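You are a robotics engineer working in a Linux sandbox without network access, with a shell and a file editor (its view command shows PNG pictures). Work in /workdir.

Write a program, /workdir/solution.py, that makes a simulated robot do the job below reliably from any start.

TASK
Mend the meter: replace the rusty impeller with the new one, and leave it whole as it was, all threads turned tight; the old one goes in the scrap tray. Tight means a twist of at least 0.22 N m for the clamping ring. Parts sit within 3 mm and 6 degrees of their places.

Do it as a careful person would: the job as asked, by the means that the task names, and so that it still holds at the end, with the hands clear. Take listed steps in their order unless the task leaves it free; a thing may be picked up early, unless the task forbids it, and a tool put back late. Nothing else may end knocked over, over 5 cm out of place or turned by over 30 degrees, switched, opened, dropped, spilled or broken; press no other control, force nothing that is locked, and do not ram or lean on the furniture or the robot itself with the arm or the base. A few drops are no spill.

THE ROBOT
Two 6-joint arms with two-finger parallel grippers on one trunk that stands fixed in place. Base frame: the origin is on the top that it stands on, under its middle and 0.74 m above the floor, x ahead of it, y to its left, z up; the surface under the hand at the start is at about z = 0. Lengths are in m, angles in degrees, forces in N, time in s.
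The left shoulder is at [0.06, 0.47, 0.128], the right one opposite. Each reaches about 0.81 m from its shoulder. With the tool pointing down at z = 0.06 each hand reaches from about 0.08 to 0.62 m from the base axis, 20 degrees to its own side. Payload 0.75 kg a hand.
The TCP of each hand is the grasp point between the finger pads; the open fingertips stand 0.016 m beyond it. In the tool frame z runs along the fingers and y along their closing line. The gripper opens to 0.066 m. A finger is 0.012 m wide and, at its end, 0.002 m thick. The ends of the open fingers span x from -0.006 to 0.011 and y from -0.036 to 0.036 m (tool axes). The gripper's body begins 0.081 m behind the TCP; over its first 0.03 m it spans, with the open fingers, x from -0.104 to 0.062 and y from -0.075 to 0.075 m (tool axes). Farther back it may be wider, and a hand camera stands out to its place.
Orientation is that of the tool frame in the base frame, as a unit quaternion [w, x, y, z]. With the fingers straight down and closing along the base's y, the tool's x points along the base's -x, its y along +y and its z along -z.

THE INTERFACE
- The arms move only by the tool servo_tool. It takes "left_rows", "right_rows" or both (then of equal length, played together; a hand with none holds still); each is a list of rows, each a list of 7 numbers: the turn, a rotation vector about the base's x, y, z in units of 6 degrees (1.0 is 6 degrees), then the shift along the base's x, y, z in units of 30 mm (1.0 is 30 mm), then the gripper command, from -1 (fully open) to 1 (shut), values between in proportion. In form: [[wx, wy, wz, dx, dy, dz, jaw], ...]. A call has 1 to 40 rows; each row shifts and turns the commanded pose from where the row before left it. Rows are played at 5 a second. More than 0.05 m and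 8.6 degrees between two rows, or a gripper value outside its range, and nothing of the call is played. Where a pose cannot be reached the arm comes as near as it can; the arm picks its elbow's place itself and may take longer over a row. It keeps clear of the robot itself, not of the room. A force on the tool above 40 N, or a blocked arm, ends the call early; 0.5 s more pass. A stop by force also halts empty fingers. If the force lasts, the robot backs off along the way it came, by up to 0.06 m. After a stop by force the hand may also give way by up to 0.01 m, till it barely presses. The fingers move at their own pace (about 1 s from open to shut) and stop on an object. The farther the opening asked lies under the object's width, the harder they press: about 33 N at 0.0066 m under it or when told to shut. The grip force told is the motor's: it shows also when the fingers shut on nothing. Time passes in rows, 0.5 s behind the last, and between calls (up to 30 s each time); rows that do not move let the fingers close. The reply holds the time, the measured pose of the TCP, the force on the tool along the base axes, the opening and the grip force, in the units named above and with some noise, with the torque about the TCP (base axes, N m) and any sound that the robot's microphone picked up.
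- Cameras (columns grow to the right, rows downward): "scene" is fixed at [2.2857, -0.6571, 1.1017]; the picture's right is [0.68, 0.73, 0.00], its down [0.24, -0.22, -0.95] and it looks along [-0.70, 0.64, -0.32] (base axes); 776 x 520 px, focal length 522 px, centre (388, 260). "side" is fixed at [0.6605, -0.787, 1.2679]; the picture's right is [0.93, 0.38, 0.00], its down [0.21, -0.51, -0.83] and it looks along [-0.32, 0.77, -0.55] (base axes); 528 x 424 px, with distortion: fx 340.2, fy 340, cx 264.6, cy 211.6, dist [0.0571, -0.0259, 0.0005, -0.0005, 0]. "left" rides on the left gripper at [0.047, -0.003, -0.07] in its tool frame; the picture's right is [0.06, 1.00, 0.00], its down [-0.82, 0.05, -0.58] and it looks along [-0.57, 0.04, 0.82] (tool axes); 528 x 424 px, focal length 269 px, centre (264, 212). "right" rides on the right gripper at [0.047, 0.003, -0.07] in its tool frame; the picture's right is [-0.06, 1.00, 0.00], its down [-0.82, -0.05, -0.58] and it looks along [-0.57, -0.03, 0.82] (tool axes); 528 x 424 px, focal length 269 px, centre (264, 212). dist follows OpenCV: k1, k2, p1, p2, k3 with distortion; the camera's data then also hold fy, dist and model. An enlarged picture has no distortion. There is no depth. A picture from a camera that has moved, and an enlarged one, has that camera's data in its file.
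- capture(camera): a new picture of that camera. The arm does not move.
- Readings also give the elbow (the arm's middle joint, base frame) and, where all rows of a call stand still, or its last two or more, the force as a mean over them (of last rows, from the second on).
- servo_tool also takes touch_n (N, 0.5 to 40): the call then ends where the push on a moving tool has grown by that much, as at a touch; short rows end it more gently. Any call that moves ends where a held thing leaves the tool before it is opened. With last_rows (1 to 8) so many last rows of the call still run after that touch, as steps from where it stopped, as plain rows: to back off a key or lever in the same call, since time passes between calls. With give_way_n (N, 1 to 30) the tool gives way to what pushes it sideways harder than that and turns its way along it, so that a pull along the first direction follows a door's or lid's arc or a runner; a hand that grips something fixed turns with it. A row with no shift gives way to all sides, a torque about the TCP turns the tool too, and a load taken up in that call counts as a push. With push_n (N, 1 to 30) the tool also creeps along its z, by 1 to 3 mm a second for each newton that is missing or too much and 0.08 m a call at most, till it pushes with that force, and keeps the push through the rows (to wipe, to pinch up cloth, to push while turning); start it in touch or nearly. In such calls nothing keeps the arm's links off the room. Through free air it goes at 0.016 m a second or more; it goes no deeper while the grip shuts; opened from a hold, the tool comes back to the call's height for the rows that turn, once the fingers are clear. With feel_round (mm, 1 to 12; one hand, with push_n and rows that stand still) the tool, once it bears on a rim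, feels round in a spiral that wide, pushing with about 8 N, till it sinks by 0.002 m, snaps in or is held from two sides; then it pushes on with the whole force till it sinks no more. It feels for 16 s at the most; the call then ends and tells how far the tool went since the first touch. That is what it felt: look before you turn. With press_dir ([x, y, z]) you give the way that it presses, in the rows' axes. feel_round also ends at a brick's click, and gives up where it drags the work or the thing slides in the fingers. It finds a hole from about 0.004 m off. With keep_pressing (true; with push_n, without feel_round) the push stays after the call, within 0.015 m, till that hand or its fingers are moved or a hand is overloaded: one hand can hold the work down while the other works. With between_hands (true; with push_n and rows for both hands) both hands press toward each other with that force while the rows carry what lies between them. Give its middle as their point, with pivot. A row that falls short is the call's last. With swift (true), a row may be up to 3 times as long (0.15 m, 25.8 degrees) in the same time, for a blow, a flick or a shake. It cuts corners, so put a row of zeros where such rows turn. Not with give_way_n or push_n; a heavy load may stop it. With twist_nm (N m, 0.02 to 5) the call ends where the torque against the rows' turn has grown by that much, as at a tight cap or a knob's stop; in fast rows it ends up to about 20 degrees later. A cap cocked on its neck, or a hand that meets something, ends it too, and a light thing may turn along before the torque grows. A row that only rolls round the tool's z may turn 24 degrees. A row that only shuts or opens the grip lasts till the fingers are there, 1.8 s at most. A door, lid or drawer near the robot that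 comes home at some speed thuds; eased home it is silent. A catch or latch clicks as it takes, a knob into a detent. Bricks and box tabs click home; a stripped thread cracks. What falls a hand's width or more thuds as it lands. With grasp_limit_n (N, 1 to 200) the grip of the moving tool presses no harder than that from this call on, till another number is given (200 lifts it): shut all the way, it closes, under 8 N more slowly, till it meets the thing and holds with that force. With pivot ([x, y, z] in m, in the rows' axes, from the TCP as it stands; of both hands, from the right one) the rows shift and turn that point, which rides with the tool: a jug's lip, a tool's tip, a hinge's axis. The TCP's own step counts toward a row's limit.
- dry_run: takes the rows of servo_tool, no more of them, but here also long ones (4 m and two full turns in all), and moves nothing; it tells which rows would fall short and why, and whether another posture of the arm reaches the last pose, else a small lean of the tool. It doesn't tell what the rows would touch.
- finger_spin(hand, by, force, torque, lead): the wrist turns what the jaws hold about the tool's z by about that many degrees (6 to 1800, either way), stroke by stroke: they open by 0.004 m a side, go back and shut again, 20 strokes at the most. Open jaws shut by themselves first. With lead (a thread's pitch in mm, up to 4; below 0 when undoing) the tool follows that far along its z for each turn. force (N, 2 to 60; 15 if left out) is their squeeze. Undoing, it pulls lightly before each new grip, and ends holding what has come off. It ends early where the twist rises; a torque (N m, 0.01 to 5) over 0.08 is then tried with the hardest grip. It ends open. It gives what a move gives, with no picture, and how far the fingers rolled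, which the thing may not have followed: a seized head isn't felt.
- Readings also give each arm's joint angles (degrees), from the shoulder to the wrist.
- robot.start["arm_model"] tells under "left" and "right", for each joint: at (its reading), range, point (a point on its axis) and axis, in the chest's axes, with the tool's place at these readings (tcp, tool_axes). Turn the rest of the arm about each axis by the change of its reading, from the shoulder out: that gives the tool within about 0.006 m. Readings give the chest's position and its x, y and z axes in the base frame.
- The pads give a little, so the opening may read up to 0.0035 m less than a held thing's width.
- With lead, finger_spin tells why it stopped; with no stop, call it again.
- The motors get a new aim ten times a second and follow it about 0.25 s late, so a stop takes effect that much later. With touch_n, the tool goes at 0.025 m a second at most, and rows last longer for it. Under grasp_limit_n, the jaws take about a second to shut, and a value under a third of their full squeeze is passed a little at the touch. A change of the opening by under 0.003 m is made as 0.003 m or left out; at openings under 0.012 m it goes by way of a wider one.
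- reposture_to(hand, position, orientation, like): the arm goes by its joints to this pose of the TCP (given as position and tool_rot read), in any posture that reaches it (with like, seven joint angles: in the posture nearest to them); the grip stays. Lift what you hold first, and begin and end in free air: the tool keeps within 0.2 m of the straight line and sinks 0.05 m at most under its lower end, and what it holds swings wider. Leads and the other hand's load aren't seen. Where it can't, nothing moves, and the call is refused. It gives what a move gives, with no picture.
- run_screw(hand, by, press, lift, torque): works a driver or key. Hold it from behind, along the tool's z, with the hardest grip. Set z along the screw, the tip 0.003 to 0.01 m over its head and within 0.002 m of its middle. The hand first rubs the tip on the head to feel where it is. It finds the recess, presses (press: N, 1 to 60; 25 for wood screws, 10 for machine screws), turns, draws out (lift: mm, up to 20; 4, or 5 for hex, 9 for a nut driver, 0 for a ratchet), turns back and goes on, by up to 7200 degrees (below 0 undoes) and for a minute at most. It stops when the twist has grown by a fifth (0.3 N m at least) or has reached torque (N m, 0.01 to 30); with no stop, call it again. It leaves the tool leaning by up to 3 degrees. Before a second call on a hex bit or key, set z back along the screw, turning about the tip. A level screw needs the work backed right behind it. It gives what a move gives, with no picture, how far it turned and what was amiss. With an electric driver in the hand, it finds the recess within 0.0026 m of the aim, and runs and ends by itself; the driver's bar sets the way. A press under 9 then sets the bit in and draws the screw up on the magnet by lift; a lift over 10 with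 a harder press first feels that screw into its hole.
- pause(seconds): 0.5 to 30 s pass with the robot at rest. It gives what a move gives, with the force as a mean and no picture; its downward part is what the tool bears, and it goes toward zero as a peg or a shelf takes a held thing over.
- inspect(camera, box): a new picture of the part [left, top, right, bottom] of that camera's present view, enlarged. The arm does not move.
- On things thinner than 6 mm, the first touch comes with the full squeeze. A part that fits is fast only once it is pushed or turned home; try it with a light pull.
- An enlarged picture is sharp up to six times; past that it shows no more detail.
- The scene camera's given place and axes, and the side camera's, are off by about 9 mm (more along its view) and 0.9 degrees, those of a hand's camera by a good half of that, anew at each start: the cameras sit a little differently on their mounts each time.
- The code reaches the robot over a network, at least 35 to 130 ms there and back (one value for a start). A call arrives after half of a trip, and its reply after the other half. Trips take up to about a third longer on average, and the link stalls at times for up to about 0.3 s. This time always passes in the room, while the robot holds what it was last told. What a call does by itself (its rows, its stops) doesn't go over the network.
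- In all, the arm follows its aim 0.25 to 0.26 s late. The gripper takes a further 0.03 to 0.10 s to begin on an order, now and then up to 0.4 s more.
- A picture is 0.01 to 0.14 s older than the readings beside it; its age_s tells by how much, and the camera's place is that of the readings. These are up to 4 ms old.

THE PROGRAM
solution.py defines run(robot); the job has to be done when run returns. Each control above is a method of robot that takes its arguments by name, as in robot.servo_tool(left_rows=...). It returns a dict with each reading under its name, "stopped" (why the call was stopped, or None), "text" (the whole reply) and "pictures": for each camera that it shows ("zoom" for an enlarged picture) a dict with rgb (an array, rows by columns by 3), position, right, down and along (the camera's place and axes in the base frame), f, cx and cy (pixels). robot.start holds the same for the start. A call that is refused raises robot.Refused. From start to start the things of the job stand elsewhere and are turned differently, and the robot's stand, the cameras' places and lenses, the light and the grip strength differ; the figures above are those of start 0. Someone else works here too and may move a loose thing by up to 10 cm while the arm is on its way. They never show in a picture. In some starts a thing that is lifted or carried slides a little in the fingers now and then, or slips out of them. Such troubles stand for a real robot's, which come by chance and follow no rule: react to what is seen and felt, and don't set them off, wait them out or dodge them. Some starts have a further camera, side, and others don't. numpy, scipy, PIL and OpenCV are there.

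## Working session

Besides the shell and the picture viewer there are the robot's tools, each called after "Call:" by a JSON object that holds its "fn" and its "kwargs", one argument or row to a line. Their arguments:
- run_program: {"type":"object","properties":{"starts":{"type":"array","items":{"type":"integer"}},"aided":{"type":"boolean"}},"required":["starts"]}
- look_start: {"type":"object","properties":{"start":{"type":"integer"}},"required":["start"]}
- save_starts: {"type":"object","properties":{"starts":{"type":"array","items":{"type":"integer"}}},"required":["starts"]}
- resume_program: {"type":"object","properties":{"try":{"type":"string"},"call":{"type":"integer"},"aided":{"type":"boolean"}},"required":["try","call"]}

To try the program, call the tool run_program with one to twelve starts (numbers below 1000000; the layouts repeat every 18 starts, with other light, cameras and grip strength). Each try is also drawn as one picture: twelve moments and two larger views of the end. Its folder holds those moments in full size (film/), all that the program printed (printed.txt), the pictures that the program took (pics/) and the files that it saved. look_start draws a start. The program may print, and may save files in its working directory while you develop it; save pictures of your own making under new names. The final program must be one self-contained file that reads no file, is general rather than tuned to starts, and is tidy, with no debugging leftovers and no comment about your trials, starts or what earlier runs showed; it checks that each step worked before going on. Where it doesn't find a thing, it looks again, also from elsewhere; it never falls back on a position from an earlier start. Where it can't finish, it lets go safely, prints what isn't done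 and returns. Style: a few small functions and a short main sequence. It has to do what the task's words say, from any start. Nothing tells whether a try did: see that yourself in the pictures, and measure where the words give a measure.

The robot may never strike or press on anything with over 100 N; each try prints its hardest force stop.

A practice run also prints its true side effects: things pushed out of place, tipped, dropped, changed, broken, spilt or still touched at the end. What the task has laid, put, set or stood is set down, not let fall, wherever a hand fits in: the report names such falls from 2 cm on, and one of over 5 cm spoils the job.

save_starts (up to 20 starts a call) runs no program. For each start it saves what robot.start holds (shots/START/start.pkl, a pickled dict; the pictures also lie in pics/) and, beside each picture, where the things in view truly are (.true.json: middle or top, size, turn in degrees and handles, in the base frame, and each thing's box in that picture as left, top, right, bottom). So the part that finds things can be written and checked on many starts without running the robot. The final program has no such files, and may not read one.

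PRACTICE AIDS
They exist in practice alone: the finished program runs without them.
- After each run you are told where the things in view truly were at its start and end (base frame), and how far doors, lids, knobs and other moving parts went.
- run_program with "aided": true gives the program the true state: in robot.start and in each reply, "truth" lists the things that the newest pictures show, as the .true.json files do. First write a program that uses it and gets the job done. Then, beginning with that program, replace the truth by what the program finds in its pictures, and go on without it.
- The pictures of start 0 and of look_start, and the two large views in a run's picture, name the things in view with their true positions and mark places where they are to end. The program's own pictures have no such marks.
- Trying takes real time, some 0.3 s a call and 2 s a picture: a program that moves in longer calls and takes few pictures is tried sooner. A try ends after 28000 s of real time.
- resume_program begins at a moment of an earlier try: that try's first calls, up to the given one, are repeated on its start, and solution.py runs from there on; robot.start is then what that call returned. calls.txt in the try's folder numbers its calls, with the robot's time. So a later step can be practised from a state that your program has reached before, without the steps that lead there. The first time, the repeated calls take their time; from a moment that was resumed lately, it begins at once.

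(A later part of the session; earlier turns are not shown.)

```bash
cd /workdir && ls && wc -l src/*.py && cat dev/build.py && cat src/10_geometry.py src/20_view.py src/25_fingers.py
```

```text
ck
dev
my
pics
runs
shots
solution.py
src
src_v1
start0
   97 src/10_geometry.py
   57 src/20_view.py
   54 src/25_fingers.py
  158 src/30_bench.py
  148 src/35_parts.py
  233 src/40_arm.py
  255 src/50_survey.py
  216 src/60_handling.py
  133 src/70_main.py
 1351 total
import glob,sys
src=''.join(open(f).read() for f in sorted(glob.glob('/workdir/src/*.py')))
open('/workdir/dev/core.py','w').write(src.rstrip()+'\n')
if 'sol' in sys.argv: open('/workdir/solution.py','w').write(src.rstrip()+'\n')
"""Mend the water meter: swap its rusty impeller for the new one.

The hand cameras are calibrated on the fingers and located on the grain of the
bench, which tells where each hand truly is. The meter is taken apart onto free
bench, the impellers are swapped, and the parts go back in reverse order.
Lengths are in metres and angles in radians unless a name says otherwise.
"""
import copy
from collections import namedtuple

import cv2
import numpy as np
from scipy.optimize import least_squares
from scipy.spatial.transform import Rotation

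MM = 0.001
DEG = np.pi / 180
UP = np.array([0.0, 0.0, 1.0])


class Trouble(Exception):
    """A step that did not work out."""


class Mishap(Trouble):
    """A grip or a move that went wrong and is worth another try."""


# ------------------------------------------------------------------ geometry

def turn(vector):
    return Rotation.from_rotvec(vector).as_matrix()


def turn_vector(matrix):
    return Rotation.from_matrix(matrix).as_rotvec()


def wrap(angle):
    return (angle + np.pi) % (2 * np.pi) - np.pi


def norm(vector):
    return np.linalg.norm(vector, axis=-1)


class Pose(namedtuple("Pose", "p R")):
    """A place and the axes there; `a @ b` is b, given in a, seen from outside."""

    def __matmul__(self, other):
        return Pose(self.p + self.R @ other.p, self.R @ other.R)

    def inverse(self):
        return Pose(-self.R.T @ self.p, self.R.T)

    def place(self, points):
        return self.p + np.asarray(points) @ self.R.T

    def nudged(self, step):
        return Pose(self.p + step[:3], turn(step[3:]) @ self.R)

    def step_to(self, other):
        return np.r_[other.p - self.p, turn_vector(other.R @ self.R.T)]

    def raised(self, height):
        return Pose(self.p + height * UP, self.R)

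    @property
    def yaw(self):
        return np.arctan2(-self.R[0, 1], self.R[1, 1])

    @property
    def tilt(self):
        return np.arcsin(norm(self.R[:2, 2]))


def upright(xy, z=0.0, yaw=0.0):
    return Pose(np.array([xy[0], xy[1], z]), turn(yaw * UP))


def pointing_down(xy, z, yaw):
    return upright(xy, z, yaw) @ Pose(np.zeros(3), np.diag([-1.0, 1.0, -1.0]))


def heading(yaw):
    return np.array([np.cos(yaw), np.sin(yaw), 0.0])


def apart(one, other):
    """The level distance between two places, or arrays of them."""
    return norm(np.asarray(one)[..., :2] - np.asarray(other)[..., :2])


def circle(radius, z, count=48):
    angles = np.arange(count) * 2 * np.pi / count
    return np.c_[radius * np.cos(angles), radius * np.sin(angles), np.full(count, z)]


# ------------------------------------------------------------------ pictures

class View:
    """A picture and the pose of the camera that took it."""

    def __init__(self, picture, pose=None):
        self.rgb = picture["rgb"]
        self.f = picture["f"]
        self.centre = np.array([picture["cx"], picture["cy"]]) - 0.5
        axes = np.array([picture["right"], picture["down"], picture["along"]]).T
        self.told = Pose(np.array(picture["position"]), Rotation.from_matrix(axes).as_matrix())
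        self.pose = pose or self.told
        self.clear = np.ones(self.rgb.shape[:2], np.uint8)

    def pixels(self, points, pose=None):
        pose = pose or self.pose
        local = (points - pose.p) @ pose.R
        return local[..., :2] / np.maximum(local[..., 2:], 1e-4) * self.f + self.centre

    def on_plane(self, pixels, z, pose=None):
        pose = pose or self.pose
        pixels = np.atleast_2d(pixels)
        rays = np.c_[(pixels - self.centre) / self.f, np.ones(len(pixels))] @ pose.R.T
        return pose.p + rays * ((z - pose.p[2]) / rays[:, 2:])

    def sample(self, image, points):
        """The image at a grid of 3-D points; zero outside the picture."""
        pixels = np.clip(self.pixels(points), -99, 9999).astype(np.float32)
        return cv2.remap(image, pixels[..., 0], pixels[..., 1], cv2.INTER_LINEAR)

    def edges(self, image, pixels, normals, reach, signed=False):
        """The strongest edge within reach along each normal: its offset and strength."""
        offsets = np.arange(-reach, reach + 0.01, 0.25)
        spots = pixels[:, None] + offsets[:, None] * normals[:, None]
        spots = spots.astype(np.float32)
        slope = np.gradient(cv2.remap(image, spots[..., 0], spots[..., 1], cv2.INTER_CUBIC), 0.25, axis=1)
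        slope = slope if signed else norm(slope)
        best = slope.argmax(axis=1)
        inside = (best > 0) & (best < len(offsets) - 1)
        return offsets[best], slope.max(axis=1) * inside


def grid(centre, half, step, z=0.0):
    """Points of a level square; rows run along y and columns along x."""
    ticks = np.arange(-half, half + step / 2, step)
    x, y = np.meshgrid(centre[0] + ticks, centre[1] + ticks)
    return np.stack([x, y, np.full_like(x, z)], axis=-1)


def blur(image, sigma):
    return cv2.GaussianBlur(image.astype(np.float32), (0, 0), sigma)


def disc(radius):
    return cv2.getStructuringElement(cv2.MORPH_ELLIPSE, (2 * radius + 1,) * 2)


# ------------------------------------------------ the fingers in their camera

FULL_OPENING = 0.066
FINGER_OUTLINE = np.array([[13.2, 12.2, -10.0], [8.35, 0.03, 15.6], [-1.5, -0.27, 15.0], [-23.5, 5.8, -45.0]]) * MM


def finger_points(points, side, opening):
    return (points + [0, opening / 2, 0]) * [1, side, 1]


def calibrate_mount(views, mount):
    """The camera's pose in the tool frame, from the outline of the open fingers."""
    view = views[0]
    image = blur(np.percentile([each.rgb.mean(axis=2) for each in views], 80, axis=0), 0.7)
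    lines = [(side, finger_points(FINGER_OUTLINE[i:i + 2], side, FULL_OPENING)) for side in (-1, 1) for i in range(3)]

    def across(side, ends):
        along = (ends[1] - ends[0]) / norm(ends[1] - ends[0])
        return side * np.array([-along[1], along[0]])

    def misfit(step, found):
        errors = [step / np.repeat([20 * MM, 2 * DEG], 3)]
        for (side, line), spots in zip(lines, found):
            ends = view.pixels(line, mount.nudged(step))
            errors.append((spots - ends[0]) @ across(side, ends))
        return np.concatenate(errors)

    step = np.zeros(6)
    for reach in (45, 35, 25, 15, 8, 4, 3):
        found = []
        for side, line in lines:
            ends = view.pixels(line, mount.nudged(step))
            spots = np.linspace(*ends, 24)[4:-4]
            spots = spots[(abs(spots - view.centre) < view.centre - 12).all(axis=1)]
            normals = np.tile(across(side, ends), (len(spots), 1))
            offsets, strength = view.edges(image, spots, normals, reach, signed=True)
            found.append((spots + offsets[:, None] * normals)[strength > 5])
        fit = least_squares(misfit, step, args=(found,), loss="cauchy", f_scale=reach / 6, x_scale=0.01)
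        step = fit.x
    if len(fit.fun) < 50 or np.median(abs(fit.fun)) > 0.5:
        raise Trouble("a hand camera does not show its fingers clearly")
    return mount.nudged(step)


def finger_shadow(view, mount, opening):
    """A mask of where the fingers and their carriages stand in the picture."""
    mask = np.zeros(view.rgb.shape[:2], np.uint8)
    carriage = np.array([[-40, 10, -62], [18, 120, -55], [26, 120, -36], [24, 16, -36]]) * MM
    for side in (-1, 1):
        outline = view.pixels(finger_points(np.vstack([FINGER_OUTLINE, carriage]), side, opening), mount)
        cv2.fillPoly(mask, [outline.round().astype(np.int32)], 1)
    return cv2.dilate(mask, disc(3))
```

```bash
cd /workdir && cat src/30_bench.py src/35_parts.py
```

```text
# ----------------------------------------------------- the bench and its grain

WOOD_TINT = np.array([0.18, -0.33])
BOLTS = np.array([[x, y, 13.7] for x in (-97.5, 97.5) for y in (-37.85, 37.85)]) * MM


def tint_of(rgb):
    """Log brightness, and the log ratios of red and of blue to green."""
    logs = np.log(blur(rgb, 0.8) + 4)
    return logs[..., 1], logs[..., [0, 2]] - logs[..., 1:2]


def wood_tint(views):
    """The commonest tint of what lies bright and close under a camera."""
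    tints = []
    for view in views:
        light, tint = (part[:130:4, ::4] for part in tint_of(view.rgb))
        tints.append(tint[light > np.median(light) - 0.1])
    tints = np.vstack(tints)
    counts, red, blue = np.histogram2d(*tints.T, bins=80, range=[[-0.8, 1.2], [-1.3, 0.7]])
    i, j = np.unravel_index(blur(counts, 1).argmax(), counts.shape)
    return tints[norm(tints - [red[i:i + 2].mean(), blue[j:j + 2].mean()]) < 0.08].mean(axis=0)


def balance(view, wood):
    """Give the view brightness and tint relative to the wood, and a mask of the wood."""
    light, tint = tint_of(view.rgb)
    alike = (norm(tint - wood) < 0.1) & (light > np.log(60))
    level = np.median(light[alike]) if alike.sum() > 2000 else np.log(165)
    view.light, view.tint = light - level, tint - wood + WOOD_TINT
    glare = (view.rgb[..., 0] > 248) & (view.tint[..., 1] < -0.13) & (view.tint[..., 1] > -0.45)
    view.wood = (((norm(tint - wood) < 0.14) | glare) & (view.light > -0.6)).astype(np.uint8)


def grain_features(view):
    """Spots in the grain, as pixels and descriptors, found in a view from straight above."""
    height = view.pose.p[2]
    middle = view.on_plane(view.centre - [0, 20], 0.0)[0]
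    points = grid(middle, 1.15 * height, height / 280)
    wood = cv2.erode(cv2.morphologyEx(view.wood & view.clear, cv2.MORPH_OPEN, disc(4)), disc(3))
    mask = view.sample(wood.astype(np.float32), points).round()
    grey = np.log(view.sample(view.rgb.mean(axis=2, dtype=np.float32), points) + 4)
    detail = (grey - blur(grey * mask, 8) / (blur(mask, 8) + 1e-3)) * mask
    image = np.clip(128 + 1300 * detail, 0, 255).astype(np.uint8)
    finder = cv2.SIFT_create(1500, 3, 0.02, 10, 1.6, True)
    spots, descriptors = finder.detectAndCompute(image, cv2.erode(mask.astype(np.uint8), disc(4)))
    if len(spots) < 12:
        return None
    places = points[0, 0] + np.c_[[spot.pt for spot in spots], np.zeros(len(spots))] * height / 280
    return view.pixels(places), descriptors


def match_grain(one, other, slack):
    """Pixels of the same spots in two views, or None."""
    (pixels, descriptors), (other_pixels, other_descriptors) = one.grain, other.grain
    pairs = cv2.BFMatcher().knnMatch(descriptors, other_descriptors, k=2)
    pairs = np.array([(a.queryIdx, a.trainIdx) for a, b in pairs if a.distance < 0.8 * b.distance], int)
    if len(pairs) < 12:
        return None
    here, there = pixels[pairs[:, 0]], other_pixels[pairs[:, 1]]
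    close = norm(one.on_plane(here, 0.0) - other.on_plane(there, 0.0)) < slack
    here, there = here[close], there[close]
    if len(here) < 12:
        return None
    agree = cv2.findHomography(here, there, cv2.RANSAC, 1.2)[1]
    if agree is None or agree.sum() < 12:
        return None
    chosen = np.flatnonzero(agree)
    chosen = chosen[::1 + len(chosen) // 100]
    return here[chosen], there[chosen]


def find_bolts(view, meter, slack):
    """The bolts of the meter's base plate that show clearly, and their pixels."""
    found = []
    for bolt in BOLTS:
        place = meter.place(bolt)
        points = grid(place, slack + 8 * MM, 0.25 * MM, place[2])
        seen = view.sample(view.clear.astype(np.float32), points) > 0.99
        grey = view.sample(view.rgb.mean(axis=2, dtype=np.float32), points)
        relief = cv2.morphologyEx(grey, cv2.MORPH_TOPHAT, np.ones((45, 45)))
        inner = np.where(norm(points - place) < slack, blur(relief, 8), 0)
        row, column = np.unravel_index(inner.argmax(), inner.shape)
        away = norm(points - points[row, column])
        head, around = away < 2.5 * MM, (away > 5.5 * MM) & (away < 7.5 * MM)
        bright, dark = np.median(grey[head]), np.median(grey[around])
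        if not seen[away < 7.5 * MM].all() or bright < 1.5 * dark + 10:
            continue
        blob = grey > (bright + dark) / 2
        if blob[around].mean() < 0.03 and 30 < blob[away < 5.5 * MM].sum() / 16 < 75:
            found.append((bolt, view.pixels(points[blob & (away < 5.5 * MM)].mean(axis=0))))
    return found


def adjust(free, factors, rounds=8):
    """Move the poses of the free things till the factors, (things, misfit), agree."""
    slots = {id(thing): slice(6 * i, 6 * i + 6) for i, thing in enumerate(free)}
    for step in range(rounds):
        normal, slope = np.zeros((6 * len(free),) * 2), np.zeros(6 * len(free))
        for things, misfit, robust in factors:
            poses = [thing.pose for thing in things]
            error = misfit(*poses)
            weights = 1 / (1 + (error / max(0.5, 8 / 2 ** step)) ** 2) / 0.3 ** 2 if robust else 1
            moving = [(i, slots[id(thing)]) for i, thing in enumerate(things) if id(thing) in slots]
            rates = [np.array([misfit(*poses[:i], poses[i].nudged(nudge), *poses[i + 1:]) - error
                               for nudge in 1e-6 * np.eye(6)]) / 1e-6 for i, _ in moving]
            for (_, rows), rate in zip(moving, rates):
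                slope[rows] += (rate * weights) @ error
                for (_, columns), other in zip(moving, rates):
                    normal[rows, columns] += (rate * weights) @ other.T
        change = np.linalg.solve(normal, -slope)
        for thing in free:
            thing.pose = thing.pose.nudged(change[slots[id(thing)]])
    return np.linalg.inv(normal)


def near(thing, sigmas):
    """A factor that holds a thing near its present pose."""
    start = thing.pose
    return [thing], lambda pose: start.step_to(pose) / sigmas, False


def grain_factor(one, other, here, there):
    return [one, other], lambda a, b: (other.pixels(one.on_plane(here, 0.0, a), b) - there).ravel(), True


def bolt_factor(view, meter, bolt, pixel):
    return [view, meter], lambda camera, pose: view.pixels(pose.place(bolt), camera) - pixel, True


class Bench:
    """The located views of the bench, and the pose of the meter on it."""

    def __init__(self):
        self.views = []
        self.pose = None

    def link(self, view, slack, count=5):
        """Keep a view; return grain factors between it and the earlier views most like it."""
        def unlike(other):
            spots = [each.on_plane(each.centre - [0, 110], 0.0)[0] for each in (view, other)]
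            return apart(*spots) + 0.7 * abs(view.pose.p[2] - other.pose.p[2])

        factors = []
        view.grain = grain_features(view)
        for other in sorted(self.views, key=unlike)[:3 * count] if view.grain else []:
            match = match_grain(view, other, slack)
            if match:
                factors.append(grain_factor(view, other, *match))
            if len(factors) == count:
                break
        if view.grain and (factors or not self.views):
            self.views.append(view)
        return factors

    def bolt_factors(self, view, slack):
        return [bolt_factor(view, self, *found) for found in find_bolts(view, self.pose, slack)] if self.pose else []


# ------------------------------------------------------------------ the parts

COLOURS = {
    "blue": lambda light, red, blue: (red < -0.12) & (blue > 0.22),
    "red": lambda light, red, blue: (red > 0.8) & (blue > -0.4),
    "white": lambda light, red, blue: (abs(red) < 0.1) & (abs(blue) < 0.15) & (light > -0.45),
    "slate": lambda light, red, blue: (abs(red) < 0.12) & (blue > -0.08) & (blue < 0.25) & (light < -0.15),
    "brass": lambda light, red, blue: blue < -0.17 - 2.3 * abs(red),
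    "rust": lambda light, red, blue: (red > 0.33) & (red < 0.8) & (blue > -0.2 - 1.1 * red) & (light < -0.25),
}


def coloured(view, colour):
    return COLOURS[colour](view.light, view.tint[..., 0], view.tint[..., 1]).astype(np.float32)


def rim(radius, z, count=40, flutes=0.0):
    """Short strokes, as pairs of points, round a circle that may have 30 flutes of some depth."""
    angles = np.arange(count)[:, None] * 2 * np.pi / count + [0, 0.01]
    radii = radius + flutes * np.cos(30 * angles)
    return np.dstack([radii * np.cos(angles), radii * np.sin(angles), np.full_like(radii, z)])


def vanes(radius, top, thickness):
    """Short strokes along the upper and outer edges of seven vanes."""
    one = [[[r, side * thickness / 2, top], [r + 1, side * thickness / 2, top]]
           for r in np.linspace(7, radius - 1, 4) for side in (-1, 1)]
    one += [[[radius, -0.5, top], [radius, 0.5, top]]] * 2
    return np.vstack([np.array(one) @ turn(k * 2 * np.pi / 7 * UP).T for k in range(7)])


class Part:
    """A round part. Its own origin is the point on its axis where the TCP grips it.

    Sizes are given in mm over the part's foot: `drums` (radius, bottom, top) fill
    it out, `edges` show in pictures, and the circle `face` has its colour. In the
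    meter its foot goes in at the height `entry` and comes to rest at `seat`.
    """

    def __init__(self, name, colour, drums, edges, face, grip, entry, seat, opening):
        self.name, self.colour = name, colour
        self.drums = (np.array(drums) - [0, grip, grip]) * MM
        self.edges = (np.vstack(edges) - grip * UP) * MM
        self.face = (circle(*face, 24) - grip * UP) * MM
        self.width = 2 * self.drums[-1, 0]
        self.grip, self.opening = grip * MM, opening * MM
        self.entry, self.seat = (entry + grip) * MM, (seat + grip) * MM
        self.vaned = "impeller" in name
        self.period = 2 * np.pi / 7 if self.vaned else 2 * np.pi / 30 * (name == "ring")
        self.pose, self.dial, self.misses, self.turns = None, None, [], 3 * (name == "ring")

    def shows(self, points, eye):
        """Which of the part's own points its drums leave in sight of an eye."""
        seen = np.ones(len(points), bool)
        for radius, bottom, top in self.drums:
            for z in np.linspace(bottom, top, 6):
                share = (z - points[:, 2:]) / (eye[2] - points[:, 2:])
                seen &= (share[:, 0] < 0.004) | (norm((points + share * (eye - points))[:, :2]) > radius - 0.1 * MM)
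        return seen


def make_parts():
    def impeller(name, colour):
        edges = [rim(5.5, 50, 28), rim(6, 43, 16), rim(3.9, 16.5, 12), vanes(17.8, 15.5, 1.6)]
        return Part(name, colour, [(3.8, 17, 42), (5.5, 42, 50)], edges, (3, 50), 52, 66, 28, 32)

    hood_edges = [rim(27.4, 54), rim(20.6, 54), rim(32.1, 29), rim(32.3, 0)]
    register_edges = [rim(22.5, 26), rim(23.75, 24.5), rim(23.8, 0, 60)]
    ring_edges = [rim(28.2, 15.8, 120, 0.35), rim(16, 16, 120, 0.2), rim(28.7, 1, 60)]
    plate_edges = [rim(10, 27.7), rim(11.4, 25.8), rim(11.5, 8.7), rim(21.8, 9, 60), rim(21.8, 2)]
    return [Part("hood", "blue", [(32.1, 0, 28), (27.4, 28, 54)], hood_edges, (24, 54), 50, 100, 50, 66),
            Part("register", "white", [(23.6, 0, 24)], register_edges, (20.5, 26), 21, 84, 74, 66),
            Part("ring", "brass", [(28.5, 0, 15)], ring_edges, (19.5, 16), 19, 84, 58, 66),
            Part("plate", "slate", [(21.8, 2, 8.5), (11, 8.5, 25.5)], plate_edges, (7, 28), 30, 78, 56, 44),
            impeller("rusty impeller", "rust"), impeller("new impeller", "white")]


def slopes(view, sigma):
    """The products of the picture's slopes across and down, summed over its colours."""
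    logs = np.log(blur(view.rgb, sigma) + 12) * sigma
    down, across = np.gradient(logs, axis=(0, 1))
    return np.dstack([(across * across).sum(axis=2), (across * down).sum(axis=2), (down * down).sum(axis=2)])


def likeness(view, part, guess, steps, images):
    """How well the picture shows the part at each of many steps from a pose: edges, colour."""
    spins = Rotation.from_rotvec(steps[:, 3:] * [1, 1, 0]) * Rotation.from_rotvec(steps[:, 3:] * UP)
    axes = guess.R @ spins.as_matrix()

    def placed(points):
        return guess.place(steps[:, :3])[:, None] + points @ axes.transpose(0, 2, 1)

    edges = part.edges[part.shows(part.edges[:, 0], guess.inverse().place(view.pose.p))]
    starts = placed(edges[:, 0])
    along = view.pixels(placed(edges[:, 1])) - view.pixels(starts)
    x, y = np.moveaxis(along / (norm(along)[..., None] + 1e-9), -1, 0)
    xx, xy, yy = np.moveaxis(view.sample(images[0], starts), -1, 0)
    across = np.sqrt(abs(y * y * xx - 2 * x * y * xy + x * x * yy))
    lengthwise = np.sqrt(abs(x * x * xx + 2 * x * y * xy + y * y * yy))
    strength = (across - lengthwise) / (across + lengthwise + 0.05)
    scores = []
    for values, points in (strength, starts), (view.sample(images[1], placed(part.face)), placed(part.face)):
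        clear = view.sample(view.clear, points)
        scores.append((values * clear).sum(axis=1) / np.maximum(clear.sum(axis=1), 0.3 * clear.shape[1]))
    return np.array(scores)


def best_fit(view, part, guess, shift, lean):
    """How much the picture looks like the part at its best pose near a guess, and that pose."""
    spread = np.r_[np.array(shift) * MM, np.array(lean) * DEG, part.period / 2]
    random = np.random.default_rng(0)
    colour = blur(coloured(view, part.colour), 1.5)
    steps, kept = random.uniform(-1, 1, (3000, 6)) * spread, np.zeros((1, 6))
    for sigma, shrink in (2.5, 0.2), (2.0, 0.12), (1.5, 0.07), (1.0, 0.04), (1.0, 0.02), (1.0, 0.01):
        steps = np.vstack([kept, steps])
        edges, face = likeness(view, part, guess, steps, (slopes(view, sigma), colour))
        order = np.argsort(0.01 * norm(steps[:, :5] / (spread[:5] + 1e-9)) ** 2 - edges - 0.3 * face)
        kept = steps[order[:int(4 + 200 * shrink)]]
        steps = kept[random.integers(len(kept), size=1200)] + random.normal(size=(1200, 6)) * spread * shrink
    return edges[order[0]] * (face[order[0]] > 0.4), guess @ Pose(kept[0, :3], turn(kept[0, 3:] * [1, 1, 0]))


def fit_part(view, part, guess, shift, lean=(0, 0)):
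    """The part's pose near a guess, or None if the picture does not show it there.

    It is sought within `shift` (mm) along the guess's axes and `lean` (degrees)
    about them; a lean counts only where it fits clearly better than none.
    """
    score, pose = best_fit(view, part, guess, shift, (0, 0))
    if any(lean):
        leaning = best_fit(view, part, guess, shift, lean)
        score, pose = leaning if leaning[0] > score + 0.02 else (score, pose)
    if score < 0.28:
        return None
    return pose if part.dial is None else pose @ upright([0, 0], yaw=dial_turn(read_dial(view, pose), part.dial))


def read_dial(view, pose):
    """The print on the register's dial, ring by ring, as Fourier terms."""
    rings = np.array([circle(radius * MM, 3 * MM, 720) for radius in range(4, 18)])
    return np.fft.rfft(view.sample(view.light, pose.place(rings)))[:, 1:]


def dial_turn(dial, first):
    agreement = np.fft.irfft(np.r_[0, (dial * first.conj()).sum(axis=0)])
    return wrap(agreement.argmax() * 2 * np.pi / len(agreement))
```

```bash
cd /workdir && cat src/40_arm.py src/50_survey.py
```

```text
# ------------------------------------------------------------------- the arms

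JOINTS = [0, 1, 3, 4, 5, 6]
SAG = 0.01
HAND_LENGTH = 0.2
REACH = 0.594
WRIST_RANGE = 150 * DEG
ERROR_SPREAD = np.r_[np.full(6, 3 * DEG), np.repeat([1.5 * MM, 0.4 * DEG, 4 * MM, 0.6 * DEG], 3)]
ERROR_NOISE = np.repeat([0.5 * MM, 0.12 * DEG], 3)


class Chain:
    """The kinematics of one arm."""

    def __init__(self, model, chest):
        self.at = np.radians(model["at"])[JOINTS]
        self.points = np.array(model["point"])[JOINTS] + chest
        self.axes = np.array(model["axis"])[JOINTS]
        self.axes /= norm(self.axes)[:, None]
        tool_axes = Rotation.from_matrix(np.transpose(model["tool_axes"])).as_matrix()
        self.tool = Pose(model["tcp"] + chest, tool_axes)
        self.shoulder = self.points[1]

    def forward(self, joints):
        """The tool's pose and its Jacobian."""
        link, axes, points = upright([0, 0]), [], []
        for axis, point, spin in zip(self.axes, self.points, turn(self.axes * (joints - self.at)[:, None])):
            axes.append(link.R @ axis)
            points.append(link.place(point))
            link = link @ Pose(point - spin @ point, spin)
        tool = link @ self.tool
        return tool, np.vstack([np.cross(axes, tool.p - np.array(points)).T, np.transpose(axes)])

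    def inverse(self, pose, joints):
        for _ in range(30):
            tool, jacobian = self.forward(joints)
            change = np.linalg.solve(jacobian, tool.step_to(pose))
            joints = joints + change / max(1, abs(change).max() / 0.5)
            if abs(change).max() < 1e-4:
                return joints
        raise Trouble("a place lies out of the arm's reach")

    def bearing(self, xy):
        return np.arctan2(xy[1] - self.shoulder[1], xy[0] - self.shoulder[0])

    def overreach(self, point):
        """How far a place lies beyond where the tool can point down; below zero within."""
        return apart(point, self.shoulder) - np.sqrt(REACH ** 2 - (point[2] + HAND_LENGTH - self.shoulder[2]) ** 2)


class Arm:
    """One arm with its gripper and camera. Its poses are true ones, not readings."""

    def __init__(self, robot, name, bench):
        self.robot, self.name, self.bench = robot, name, bench
        self.chain = Chain(robot.start["arm_model"][name], np.array(robot.start["chest position"]))
        self.side = np.sign(self.chain.shoulder[1])
        self.lag = np.zeros(6)
        self.views, self.model, self.residue = [], np.zeros(len(ERROR_SPREAD)), np.zeros(6)
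        self.jaw, self.part, self.hold, self.sounds = -1.0, None, None, []
        self.read(robot.start)
        self.command = pointing_down(self.told.p, self.told.p[2] + SAG, self.told.yaw)
        self.mount = self.told_mount = self.told.inverse() @ View(robot.start["pictures"][name]).told
        self.wood = WOOD_TINT

    def read(self, reply):
        w, x, y, z = reply[self.name + "_tool_rot"]
        self.told = Pose(np.array(reply[self.name + "_position"]), Rotation.from_quat([x, y, z, w]).as_matrix())
        self.joints = self.chain.inverse(self.told, np.radians(reply[self.name + "_joint angles"])[JOINTS])
        self.opening = reply[self.name + "_grip_width"]
        self.force = np.array(reply[self.name + "_force"])
        self.twist = reply[self.name + "_moment"][2]
        self.stopped = reply.get("stopped")
        self.sounds.append(reply.get("heard") or "")

    def error_terms(self, joints):
        """How offsets of the joints, of the tool and of the arm's foot displace the tool."""
        tool, jacobian = self.chain.forward(joints)
        foot = np.eye(6)
        foot[:3, 3:] = np.cross(np.eye(3), tool.p - self.chain.shoulder).T
        return np.hstack([jacobian, np.kron(np.eye(2), tool.R), foot]) * ERROR_SPREAD

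    def learn(self, views):
        """Refit the model of the readings' error, with more views that have been located."""
        self.views += views
        terms = np.vstack([view.terms / ERROR_NOISE[:, None] for view in self.views])
        errors = np.array([view.tool.step_to(view.pose @ self.mount.inverse()) for view in self.views])
        self.model = np.linalg.solve(terms.T @ terms + np.eye(len(self.model)), terms.T @ (errors / ERROR_NOISE).ravel())
        self.residue = errors[-1] - self.views[-1].terms @ self.model

    def error(self, joints):
        away = joints - self.views[-1].joints if self.views else 0
        closeness = np.exp(-norm(away / np.array([0.4, 0.4, 0.6, 0.4, 0.8, 2.0])) ** 2)
        return self.error_terms(joints) @ self.model + closeness * self.residue

    @property
    def pose(self):
        return self.told.nudged(self.error(self.joints))

    def picture(self):
        """A picture from the hand, posed by the error model."""
        view = View(self.robot.capture(camera=self.name)["pictures"][self.name])
        view.joints, view.terms = self.joints, self.error_terms(self.joints)
        view.tool = view.told @ self.told_mount.inverse()
        self.develop(view)
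        return view

    def develop(self, view):
        view.pose = view.tool.nudged(self.error(view.joints)) @ self.mount
        view.clear = 1 - finger_shadow(view, self.mount, self.opening)
        balance(view, self.wood)

    def look(self):
        """A picture from the hand, located on the bench; it tells the arm where it is."""
        view = self.picture()
        factors = self.bench.link(view, 0.03) + self.bench.bolt_factors(view, 6 * MM)
        if factors:
            adjust([view], factors + [near(view, np.repeat([4 * MM, 1.5 * DEG], 3))])
            self.learn([view])
        whole = copy.copy(view)
        view.rgb = view.light = view.tint = view.wood = view.clear = None
        return whole

    def joints_for(self, pose, joints):
        for _ in range(2):
            told = pose.nudged(-self.error(joints))
            back = max(self.chain.overreach(told.p), 0) * heading(self.chain.bearing(told.p))
            joints = self.chain.inverse(Pose(told.p - back, told.R), joints)
        return joints

    def wrist(self, pose):
        """How far the wrist is rolled from its middle at a pose."""
        return wrap(pose.yaw - self.chain.bearing(pose.p))

    def path(self, target, speed):
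        """Joint angles, one set a row, along a straight way that the wrist can roll."""
        start = self.pose
        rolls = [self.wrist(pose) + self.chain.bearing(pose.p) for pose in (start, target)]
        roll = (rolls[1] - rolls[0]) * UP
        lean = turn_vector(turn(-roll) @ target.R @ start.R.T)
        lean = lean * (norm(lean) > 0.4 * DEG)
        count = int(np.ceil(max(norm(target.p - start.p) / (0.2 * speed), (norm(roll) + norm(lean)) / (7 * DEG), 1)))
        path = [self.joints]
        for share in np.arange(1, count + 1) / count:
            pose = Pose(start.p + share * (target.p - start.p), turn(share * roll) @ turn(share * lean) @ start.R)
            path.append(self.joints_for(pose, path[-1]))
        return path

    def play(self, aims, **options):
        """Send joint aims as rows; the first is the aim that the arm already has."""
        poses = [Pose(self.chain.forward(aims[0])[0].p + SAG * UP, self.command.R)]
        sag = self.chain.inverse(poses[0], self.joints) - aims[0]
        for before, after in zip(aims, aims[1:]):
            step = self.chain.forward(before)[0].step_to(self.chain.forward(after)[0])
            count = 1 + int(max(norm(step[:3]) / 0.045, norm(step[3:]) / (8.2 * DEG)))
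            poses += [self.chain.forward(aim + sag)[0] for aim in np.linspace(before, after, count + 1)[1:]]
        for first in range(0, len(poses) - 1, 40):
            batch = poses[first:first + 41]
            rows = [self.row(before, after) for before, after in zip(batch, batch[1:])]
            self.read(self.robot.servo_tool(**{self.name + "_rows": rows}, **options))
            self.command = self.told if self.stopped else batch[-1]
            self.lag = self.lag * (not self.stopped)
            if self.stopped and "torque grew" in self.stopped:
                return
            if self.stopped:
                raise Mishap(self.stopped.split(";")[0])

    def row(self, before, after):
        step = before.step_to(after)
        return [*(step[3:] / (6 * DEG)).tolist(), *(step[:3] / 0.03).tolist(), self.jaw]

    def fits_at(self, pose):
        """Whether the hand can stand at a pose without meeting the robot itself."""
        told = self.chain.forward(self.joints_for(pose, self.path(pose, 1.0)[-1]))[0]
        reply = self.robot.dry_run(**{self.name + "_rows": [self.row(self.command, told)]})
        return "no clear posture" not in reply["text"]

    def lead(self, change):
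        """How far the aims must lead the joints, against their friction, after a change of these."""
        friction = np.array([0.25, 1.48 * apart(self.told.p, self.chain.shoulder), 0.43, 0, 0, 0]) * DEG
        self.lag = np.clip(self.lag + 10 * change, -friction, friction)
        return self.lag

    def glide(self, target, speed=0.15):
        """One straight move."""
        path = self.path(target, speed)
        aims = [path[0] + self.lag]
        self.play(aims + [after + self.lead(after - before) for before, after in zip(path, path[1:])])

    def descend(self, target, stride=0.015):
        """Come down on a pose in ever shorter steps, each correcting the last, unless something is in the way."""
        for _ in range(16):
            height = self.pose.p[2] - target.p[2]
            if height < 2 * MM:
                return
            step = min(height / 2, stride) if height > 7 * MM else height
            self.glide(target.raised(height - step), 2.6 * step)
            if self.pose.p[2] - target.p[2] > height - step + 2 * MM and self.force[2] > 6.5:
                return

    def rise(self, z):
        """Go straight up to a height, slowly at first, and stand the tool upright there."""
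        start = self.pose
        if z - start.p[2] > 0.03:
            self.glide(start.raised(0.02), 0.04)
        if z - start.p[2] > 4 * MM:
            self.glide(pointing_down(start.p, z, start.yaw), 0.12)

    def push(self, force, rows=5):
        """Creep down, or ease up, till the tool bears with a force."""
        self.lead(np.linalg.solve(self.chain.forward(self.joints)[1], np.r_[-0.005 * UP, 0, 0, 0]))
        self.play([self.joints] * (rows + 1), push_n=force, press_dir=[0, 0, -1])

    def roll(self, angle, step=8 * DEG, **options):
        """Turn the wrist alone; above zero is anticlockwise from above."""
        count = int(np.ceil(abs(angle) / step))
        sense = np.sign(self.chain.forward(self.joints)[1][5, 5])
        self.play(np.linspace(self.joints, self.joints + sense * angle * np.eye(6)[5], count + 1), **options)

    def set_opening(self, opening):
        jaw = float(1 - 2 * opening / FULL_OPENING)
        if jaw != self.jaw:
            self.jaw = jaw
            self.play([self.joints] * 3)

    @property
    def load(self):
        """The pose of the part in the hand."""
        return self.pose @ self.hold

    def holds(self, part):
        return self.jaw == 1 and abs(self.opening - part.width) < 4 * MM


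# ------------------------------------------------------- what is where on the bench

CELL = 3 * MM
CELLS = grid((0.15, 0.0), 0.51, CELL)
HIGH = 0.32
TRUNK_RADIUS = 0.06
METER_SIZE = np.array([0.215, 0.096])
TRAY_SIZE = np.array([0.13, 0.11])
GRIPPER_OUTLINE = np.array([[x, y, 0] for x in (-0.104, -0.05, 0, 0.065) for y in (-0.075, 0, 0.075)])


def chart(views, mask_of, z):
    """Each cell of the bench, raised to z: 1 where the views show a mask, -1 where not, 0 if unseen."""
    votes = weights = 0
    for view in views:
        weight = view.sample(view.clear.astype(np.float32), CELLS + z * UP) / norm(CELLS - view.pose.p) ** 4
        votes = votes + weight * (2 * view.sample(mask_of(view).astype(np.float32), CELLS + z * UP) - 1)
        weights = weights + weight
    return (votes / (weights + 0.5)).astype(np.float32)


def contrast(votes, inside, around):
    """How much more the votes say yes inside a shape than around it, from -1 to 1."""
    return cv2.filter2D(votes, -1, inside / inside.sum() - around / around.sum()) / 2


def in_box(points, pose, size):
    return (abs(pose.inverse().place(points)[..., :2]) < size / 2).all(axis=-1)


def find_box(votes, size, weight=1.0):
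    """The pose of the box of a given size that the votes show best, or None."""
    patch, best = grid((0, 0), 45 * CELL, CELL), (0.35, None)
    for yaw in np.arange(0, np.pi, 3 * DEG):
        inside, wider = (in_box(patch, upright([0, 0], yaw=yaw), size + margin) for margin in (0, 0.03))
        scores = weight * contrast(votes, inside, wider & ~inside)
        if scores.max() > best[0]:
            best = scores.max(), upright(CELLS.reshape(-1, 3)[scores.argmax()], yaw=yaw)
    return best[1]


def find_meter(views):
    blue = blur(chart(views, lambda view: coloured(view, "blue"), 0.08) > 0, 8)
    return find_box(-chart(views, lambda view: view.wood, 0.012), METER_SIZE, np.minimum(blue / 0.2, 1))


def find_tray(views):
    return find_box(chart(views, lambda view: coloured(view, "red"), 0.015), TRAY_SIZE)


def distance_from(mask):
    return cv2.distanceTransform((~mask).astype(np.uint8), cv2.DIST_L2, 5) * CELL


def at_cells(values, points):
    column, row = np.moveaxis(np.clip((points - CELLS[0, 0])[..., :2] / CELL, 0, len(CELLS) - 1).round().astype(int), -1, 0)
    return values[row, column]


class Shop:
    """The arms, the parts, and what is known of the bench."""

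    def __init__(self, robot):
        self.bench = Bench()
        self.arms = [Arm(robot, name, self.bench) for name in ("left", "right")]
        self.parts = make_parts()
        self.tray = None
        self.room = norm(CELLS) - TRUNK_RADIUS
        self.blocked = []
        self.working = None

    def seat(self, part):
        return self.bench.pose.raised(part.seat)

    def in_meter(self, part):
        return apart(part.pose.p, self.bench.pose.p) < 0.01

    def map_room(self, views):
        """Note how far each cell is from the bench's edges and from whatever else may be tall."""
        wood = np.any([chart([view], lambda each: cv2.erode(each.wood, disc(1)), 0.0) > 0.5 for view in views], axis=0)
        low = in_box(CELLS, self.bench.pose, METER_SIZE + 0.06) | in_box(CELLS, self.tray, TRAY_SIZE + 0.05)
        self.room = distance_from(cv2.morphologyEx((~wood & ~low).astype(np.uint8), cv2.MORPH_OPEN, disc(8)) > 0)

    def sightings(self, views, part, count=3):
        """The likeliest places of a part that stands on the bench: its colour, with wood all round."""
        radius, z = (17 * MM, 14 * MM) if part.vaned else (part.drums[0, 0], part.drums[0, 2] + part.grip)
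        away = norm(grid((0, 0), 18 * CELL, CELL))
        inside, around = away < radius, (away > radius + 10 * MM) & (away < radius + 25 * MM)
        known = in_box(CELLS, self.bench.pose, METER_SIZE + 0.01) | in_box(CELLS, self.tray, TRAY_SIZE + 0.01)
        known |= norm(CELLS) < TRUNK_RADIUS
        stuff = (1 - chart(views, lambda view: view.wood, z)) / 2 * ~known
        colour = (1 + chart(views, lambda view: coloured(view, part.colour), z)) / 2 * stuff
        filled = cv2.filter2D(colour, -1, inside / inside.sum())
        scores = np.minimum(filled, 0.45 + 0.1 * filled) - cv2.filter2D(2 * colour + stuff / 2, -1, around / around.sum())
        places = []
        while len(places) < count and scores.max() > 0.1:
            places.append(upright(CELLS.reshape(-1, 3)[scores.argmax()], part.grip, part.pose.yaw if part.pose else 0))
            scores[apart(CELLS, places[-1].p) < 0.04] = 0
        return places

    def choose_sighting(self, part, views):
        """Note where a part seems to stand, looking from elsewhere till it shows in someone's reach."""
        for seen in self.outlooks(views):
            for place in self.sightings(seen, part):
                if self.arm_for(place.raised(0.06)) and all(apart(place.p, miss) > 0.015 for miss in part.misses):
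                    part.pose = place
                    return
        raise Trouble(f"the {part.name} is nowhere to be seen")

    def free_spot(self, part, arms):
        """A place on bare bench, near the meter and in easy reach of the given arms."""
        meter = self.bench.pose
        others = [other.pose.p for other in self.parts if other is not part and other.pose] + self.blocked
        way = np.min([at_cells(self.room, CELLS + share * (meter.p - CELLS)) for share in np.linspace(0, 0.8, 9)], axis=0)
        spare = [self.room - 0.11, way - 0.08, apart(CELLS, meter.p) - 0.12,
                 distance_from(in_box(CELLS, meter, METER_SIZE)) - 0.055,
                 distance_from(in_box(CELLS, self.tray, TRAY_SIZE)) - 0.055]
        spare += [apart(CELLS, place) - 0.085 for place in others]
        for arm in arms:
            spare += [0.55 - apart(CELLS, arm.chain.shoulder), apart(CELLS, arm.chain.shoulder) - 0.23]
        spare = np.min(spare, axis=0)
        best = (np.minimum(spare, 0.03) - 0.05 * apart(CELLS, meter.p)).argmax()
        if spare.flat[best] < -0.02:
            raise Trouble(f"there is no free place for the {part.name}")
        return upright(CELLS.reshape(-1, 3)[best], part.grip, part.pose.yaw)

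    def grip_for(self, arm, *places):
        """A pose of the hand on a part that keeps the gripper off tall things at all the part's places."""
        def cost(hand):
            room, roll = at_cells(self.room, hand.place(GRIPPER_OUTLINE)), abs(arm.wrist(hand))
            return np.maximum(0.03 - room, 0).sum() + 0.01 * roll + (roll > WRIST_RANGE)

        def fits(hand):
            inward = hand.p * [1, 1, 0] / norm(hand.p[:2])
            return norm(hand.p[:2]) > 0.2 or arm.fits_at(Pose(hand.p - 0.01 * (inward + UP), hand.R))

        grips = [pointing_down((0, 0), 0, yaw) for yaw in np.arange(0, 360, 15) * DEG]
        for grip in sorted(grips, key=lambda grip: sum(cost(place @ grip) for place in places)):
            if all(fits(place @ grip) for place in places):
                return grip
        raise Trouble("the hand does not fit in beside the robot's trunk")

    def arm_for(self, *poses):
        """The arm that reaches all the poses best, or None."""
        arm = min(self.arms, key=lambda arm: max(arm.chain.overreach(pose.p) for pose in poses))
        return arm if max(arm.chain.overreach(pose.p) for pose in poses) < -0.012 else None

    def roomy(self, point):
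        """The nearest place where a hand can roll freely."""
        if at_cells(self.room, point) > 0.115:
            return point
        return CELLS.reshape(-1, 3)[np.where(self.room > 0.125, apart(CELLS, point), 9).argmin()]

    def travel(self, arm, target, height):
        """Take a hand to a pose by way of a height that clears the things on the bench."""
        def far(one, other):
            return apart(one.p, other.p) > 0.015 or abs(arm.wrist(one) - arm.wrist(other)) > 10 * DEG

        if far(arm.pose, target):
            arm.rise(height)
            start, z = arm.pose, max(height, arm.pose.p[2])
            for place, yaw in (self.roomy(start.p), start.yaw), (self.roomy(target.p), target.yaw), (target.p, target.yaw):
                if far(arm.pose, pointing_down(place, z, yaw)):
                    arm.glide(pointing_down(place, z, yaw))
        arm.glide(target, 0.12)

    def make_way(self, working=None):
        """Park every arm but the working one high up on its own side."""
        self.working = working
        for arm in self.arms:
            place = (0.3, 0.45 * arm.side)
            if arm is not working and apart(arm.pose.p, place) > 0.03:
                self.travel(arm, pointing_down(place, HIGH, arm.chain.bearing(place)), HIGH)

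    def sweep(self, arm, place, z):
        """Six pictures all round from one place."""
        way = 1 if arm.wrist(arm.pose) < 0 else -1
        self.travel(arm, pointing_down(place, z, arm.chain.bearing(place) - way * WRIST_RANGE), z)
        views = [arm.picture()]
        for _ in range(5):
            arm.roll(way * 60 * DEG)
            views.append(arm.picture())
        return views

    def outlooks(self, views):
        """The given views of the bench, and then ever more of them from other places."""
        yield views
        for x, y in (0.34, 0.16), (0.34, -0.16), (0.16, 0.26), (0.16, -0.26):
            arm = self.arms[y < 0]
            self.make_way(arm)
            views = views + self.sweep(arm, (x, y), HIGH)
            yield views


def calibrate(shop):
    """Look round with both hands and fit their cameras; return the views and their factors."""
    for arm in shop.arms:
        arm.rise(HIGH)
        arm.glide(pointing_down((0.22, 0.22 * arm.side), HIGH, arm.pose.yaw))
    sweeps = [shop.sweep(arm, arm.pose.p, HIGH) for arm in shop.arms]
    factors = []
    for arm, views in zip(shop.arms, sweeps):
        arm.wood, arm.mount = wood_tint(views), calibrate_mount(views, arm.mount)
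        for view in views:
            arm.develop(view)
            factors += shop.bench.link(view, 0.1) + [near(view, np.repeat([6 * MM, 6 * DEG], 3))]
    adjust(sweeps[0] + sweeps[1], factors)
    for arm, views in zip(shop.arms, sweeps):
        arm.learn(views)
    return sweeps[0] + sweeps[1], factors


def measure_meter(shop, views, factors):
    """Fix the meter's pose, and the scale of the map, on the bolts of its base plate."""
    bench = shop.bench
    arm = shop.arm_for(bench.pose.raised(0.13))
    if arm is None:
        raise Trouble("the meter is out of reach")
    shop.make_way(arm)
    close, bolts = [], []
    for z, across in (0.22, 90), (0.22, -90), (0.17, 90), (0.17, -90), (0.2, 0), (0.2, 180):
        pose = pointing_down(bench.pose.p, z, bench.pose.yaw + across * DEG)
        roll = np.clip(arm.wrist(pose), -WRIST_RANGE, WRIST_RANGE)
        shop.travel(arm, pointing_down(pose.p, z, arm.chain.bearing(pose.p) + roll), z)
        close.append(arm.picture())
        links = bench.link(close[-1], 0.04) + [near(close[-1], np.repeat([6 * MM, 3 * DEG], 3))]
        adjust(close[-1:], links)
        arm.learn(close[-1:])
        factors, bolts = factors + links, bolts + bench.bolt_factors(close[-1], 14 * MM)
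        if len(bolts) >= 6:
            break
    else:
        raise Trouble("the bolts of the meter's base plate do not show")
    adjust(views + close + [bench], factors + bolts + [near(bench, [0.05, 0.05, 1e-5, 1e-5, 1e-5, 0.3])])
    for arm in shop.arms:
        arm.learn([])


def survey(shop):
    """Find the meter, the scrap tray and the new impeller."""
    views, factors = calibrate(shop)
    for seen in shop.outlooks(views):
        meter, shop.tray = find_meter(seen), find_tray(seen)
        if meter and shop.tray:
            break
    else:
        raise Trouble("the meter or the scrap tray is nowhere to be seen")
    shop.bench.pose = meter
    shop.map_room(seen)
    measure_meter(shop, views, factors)
    for part in shop.parts[:-1]:
        part.pose = shop.seat(part)
    shop.choose_sighting(shop.parts[-1], seen)
```

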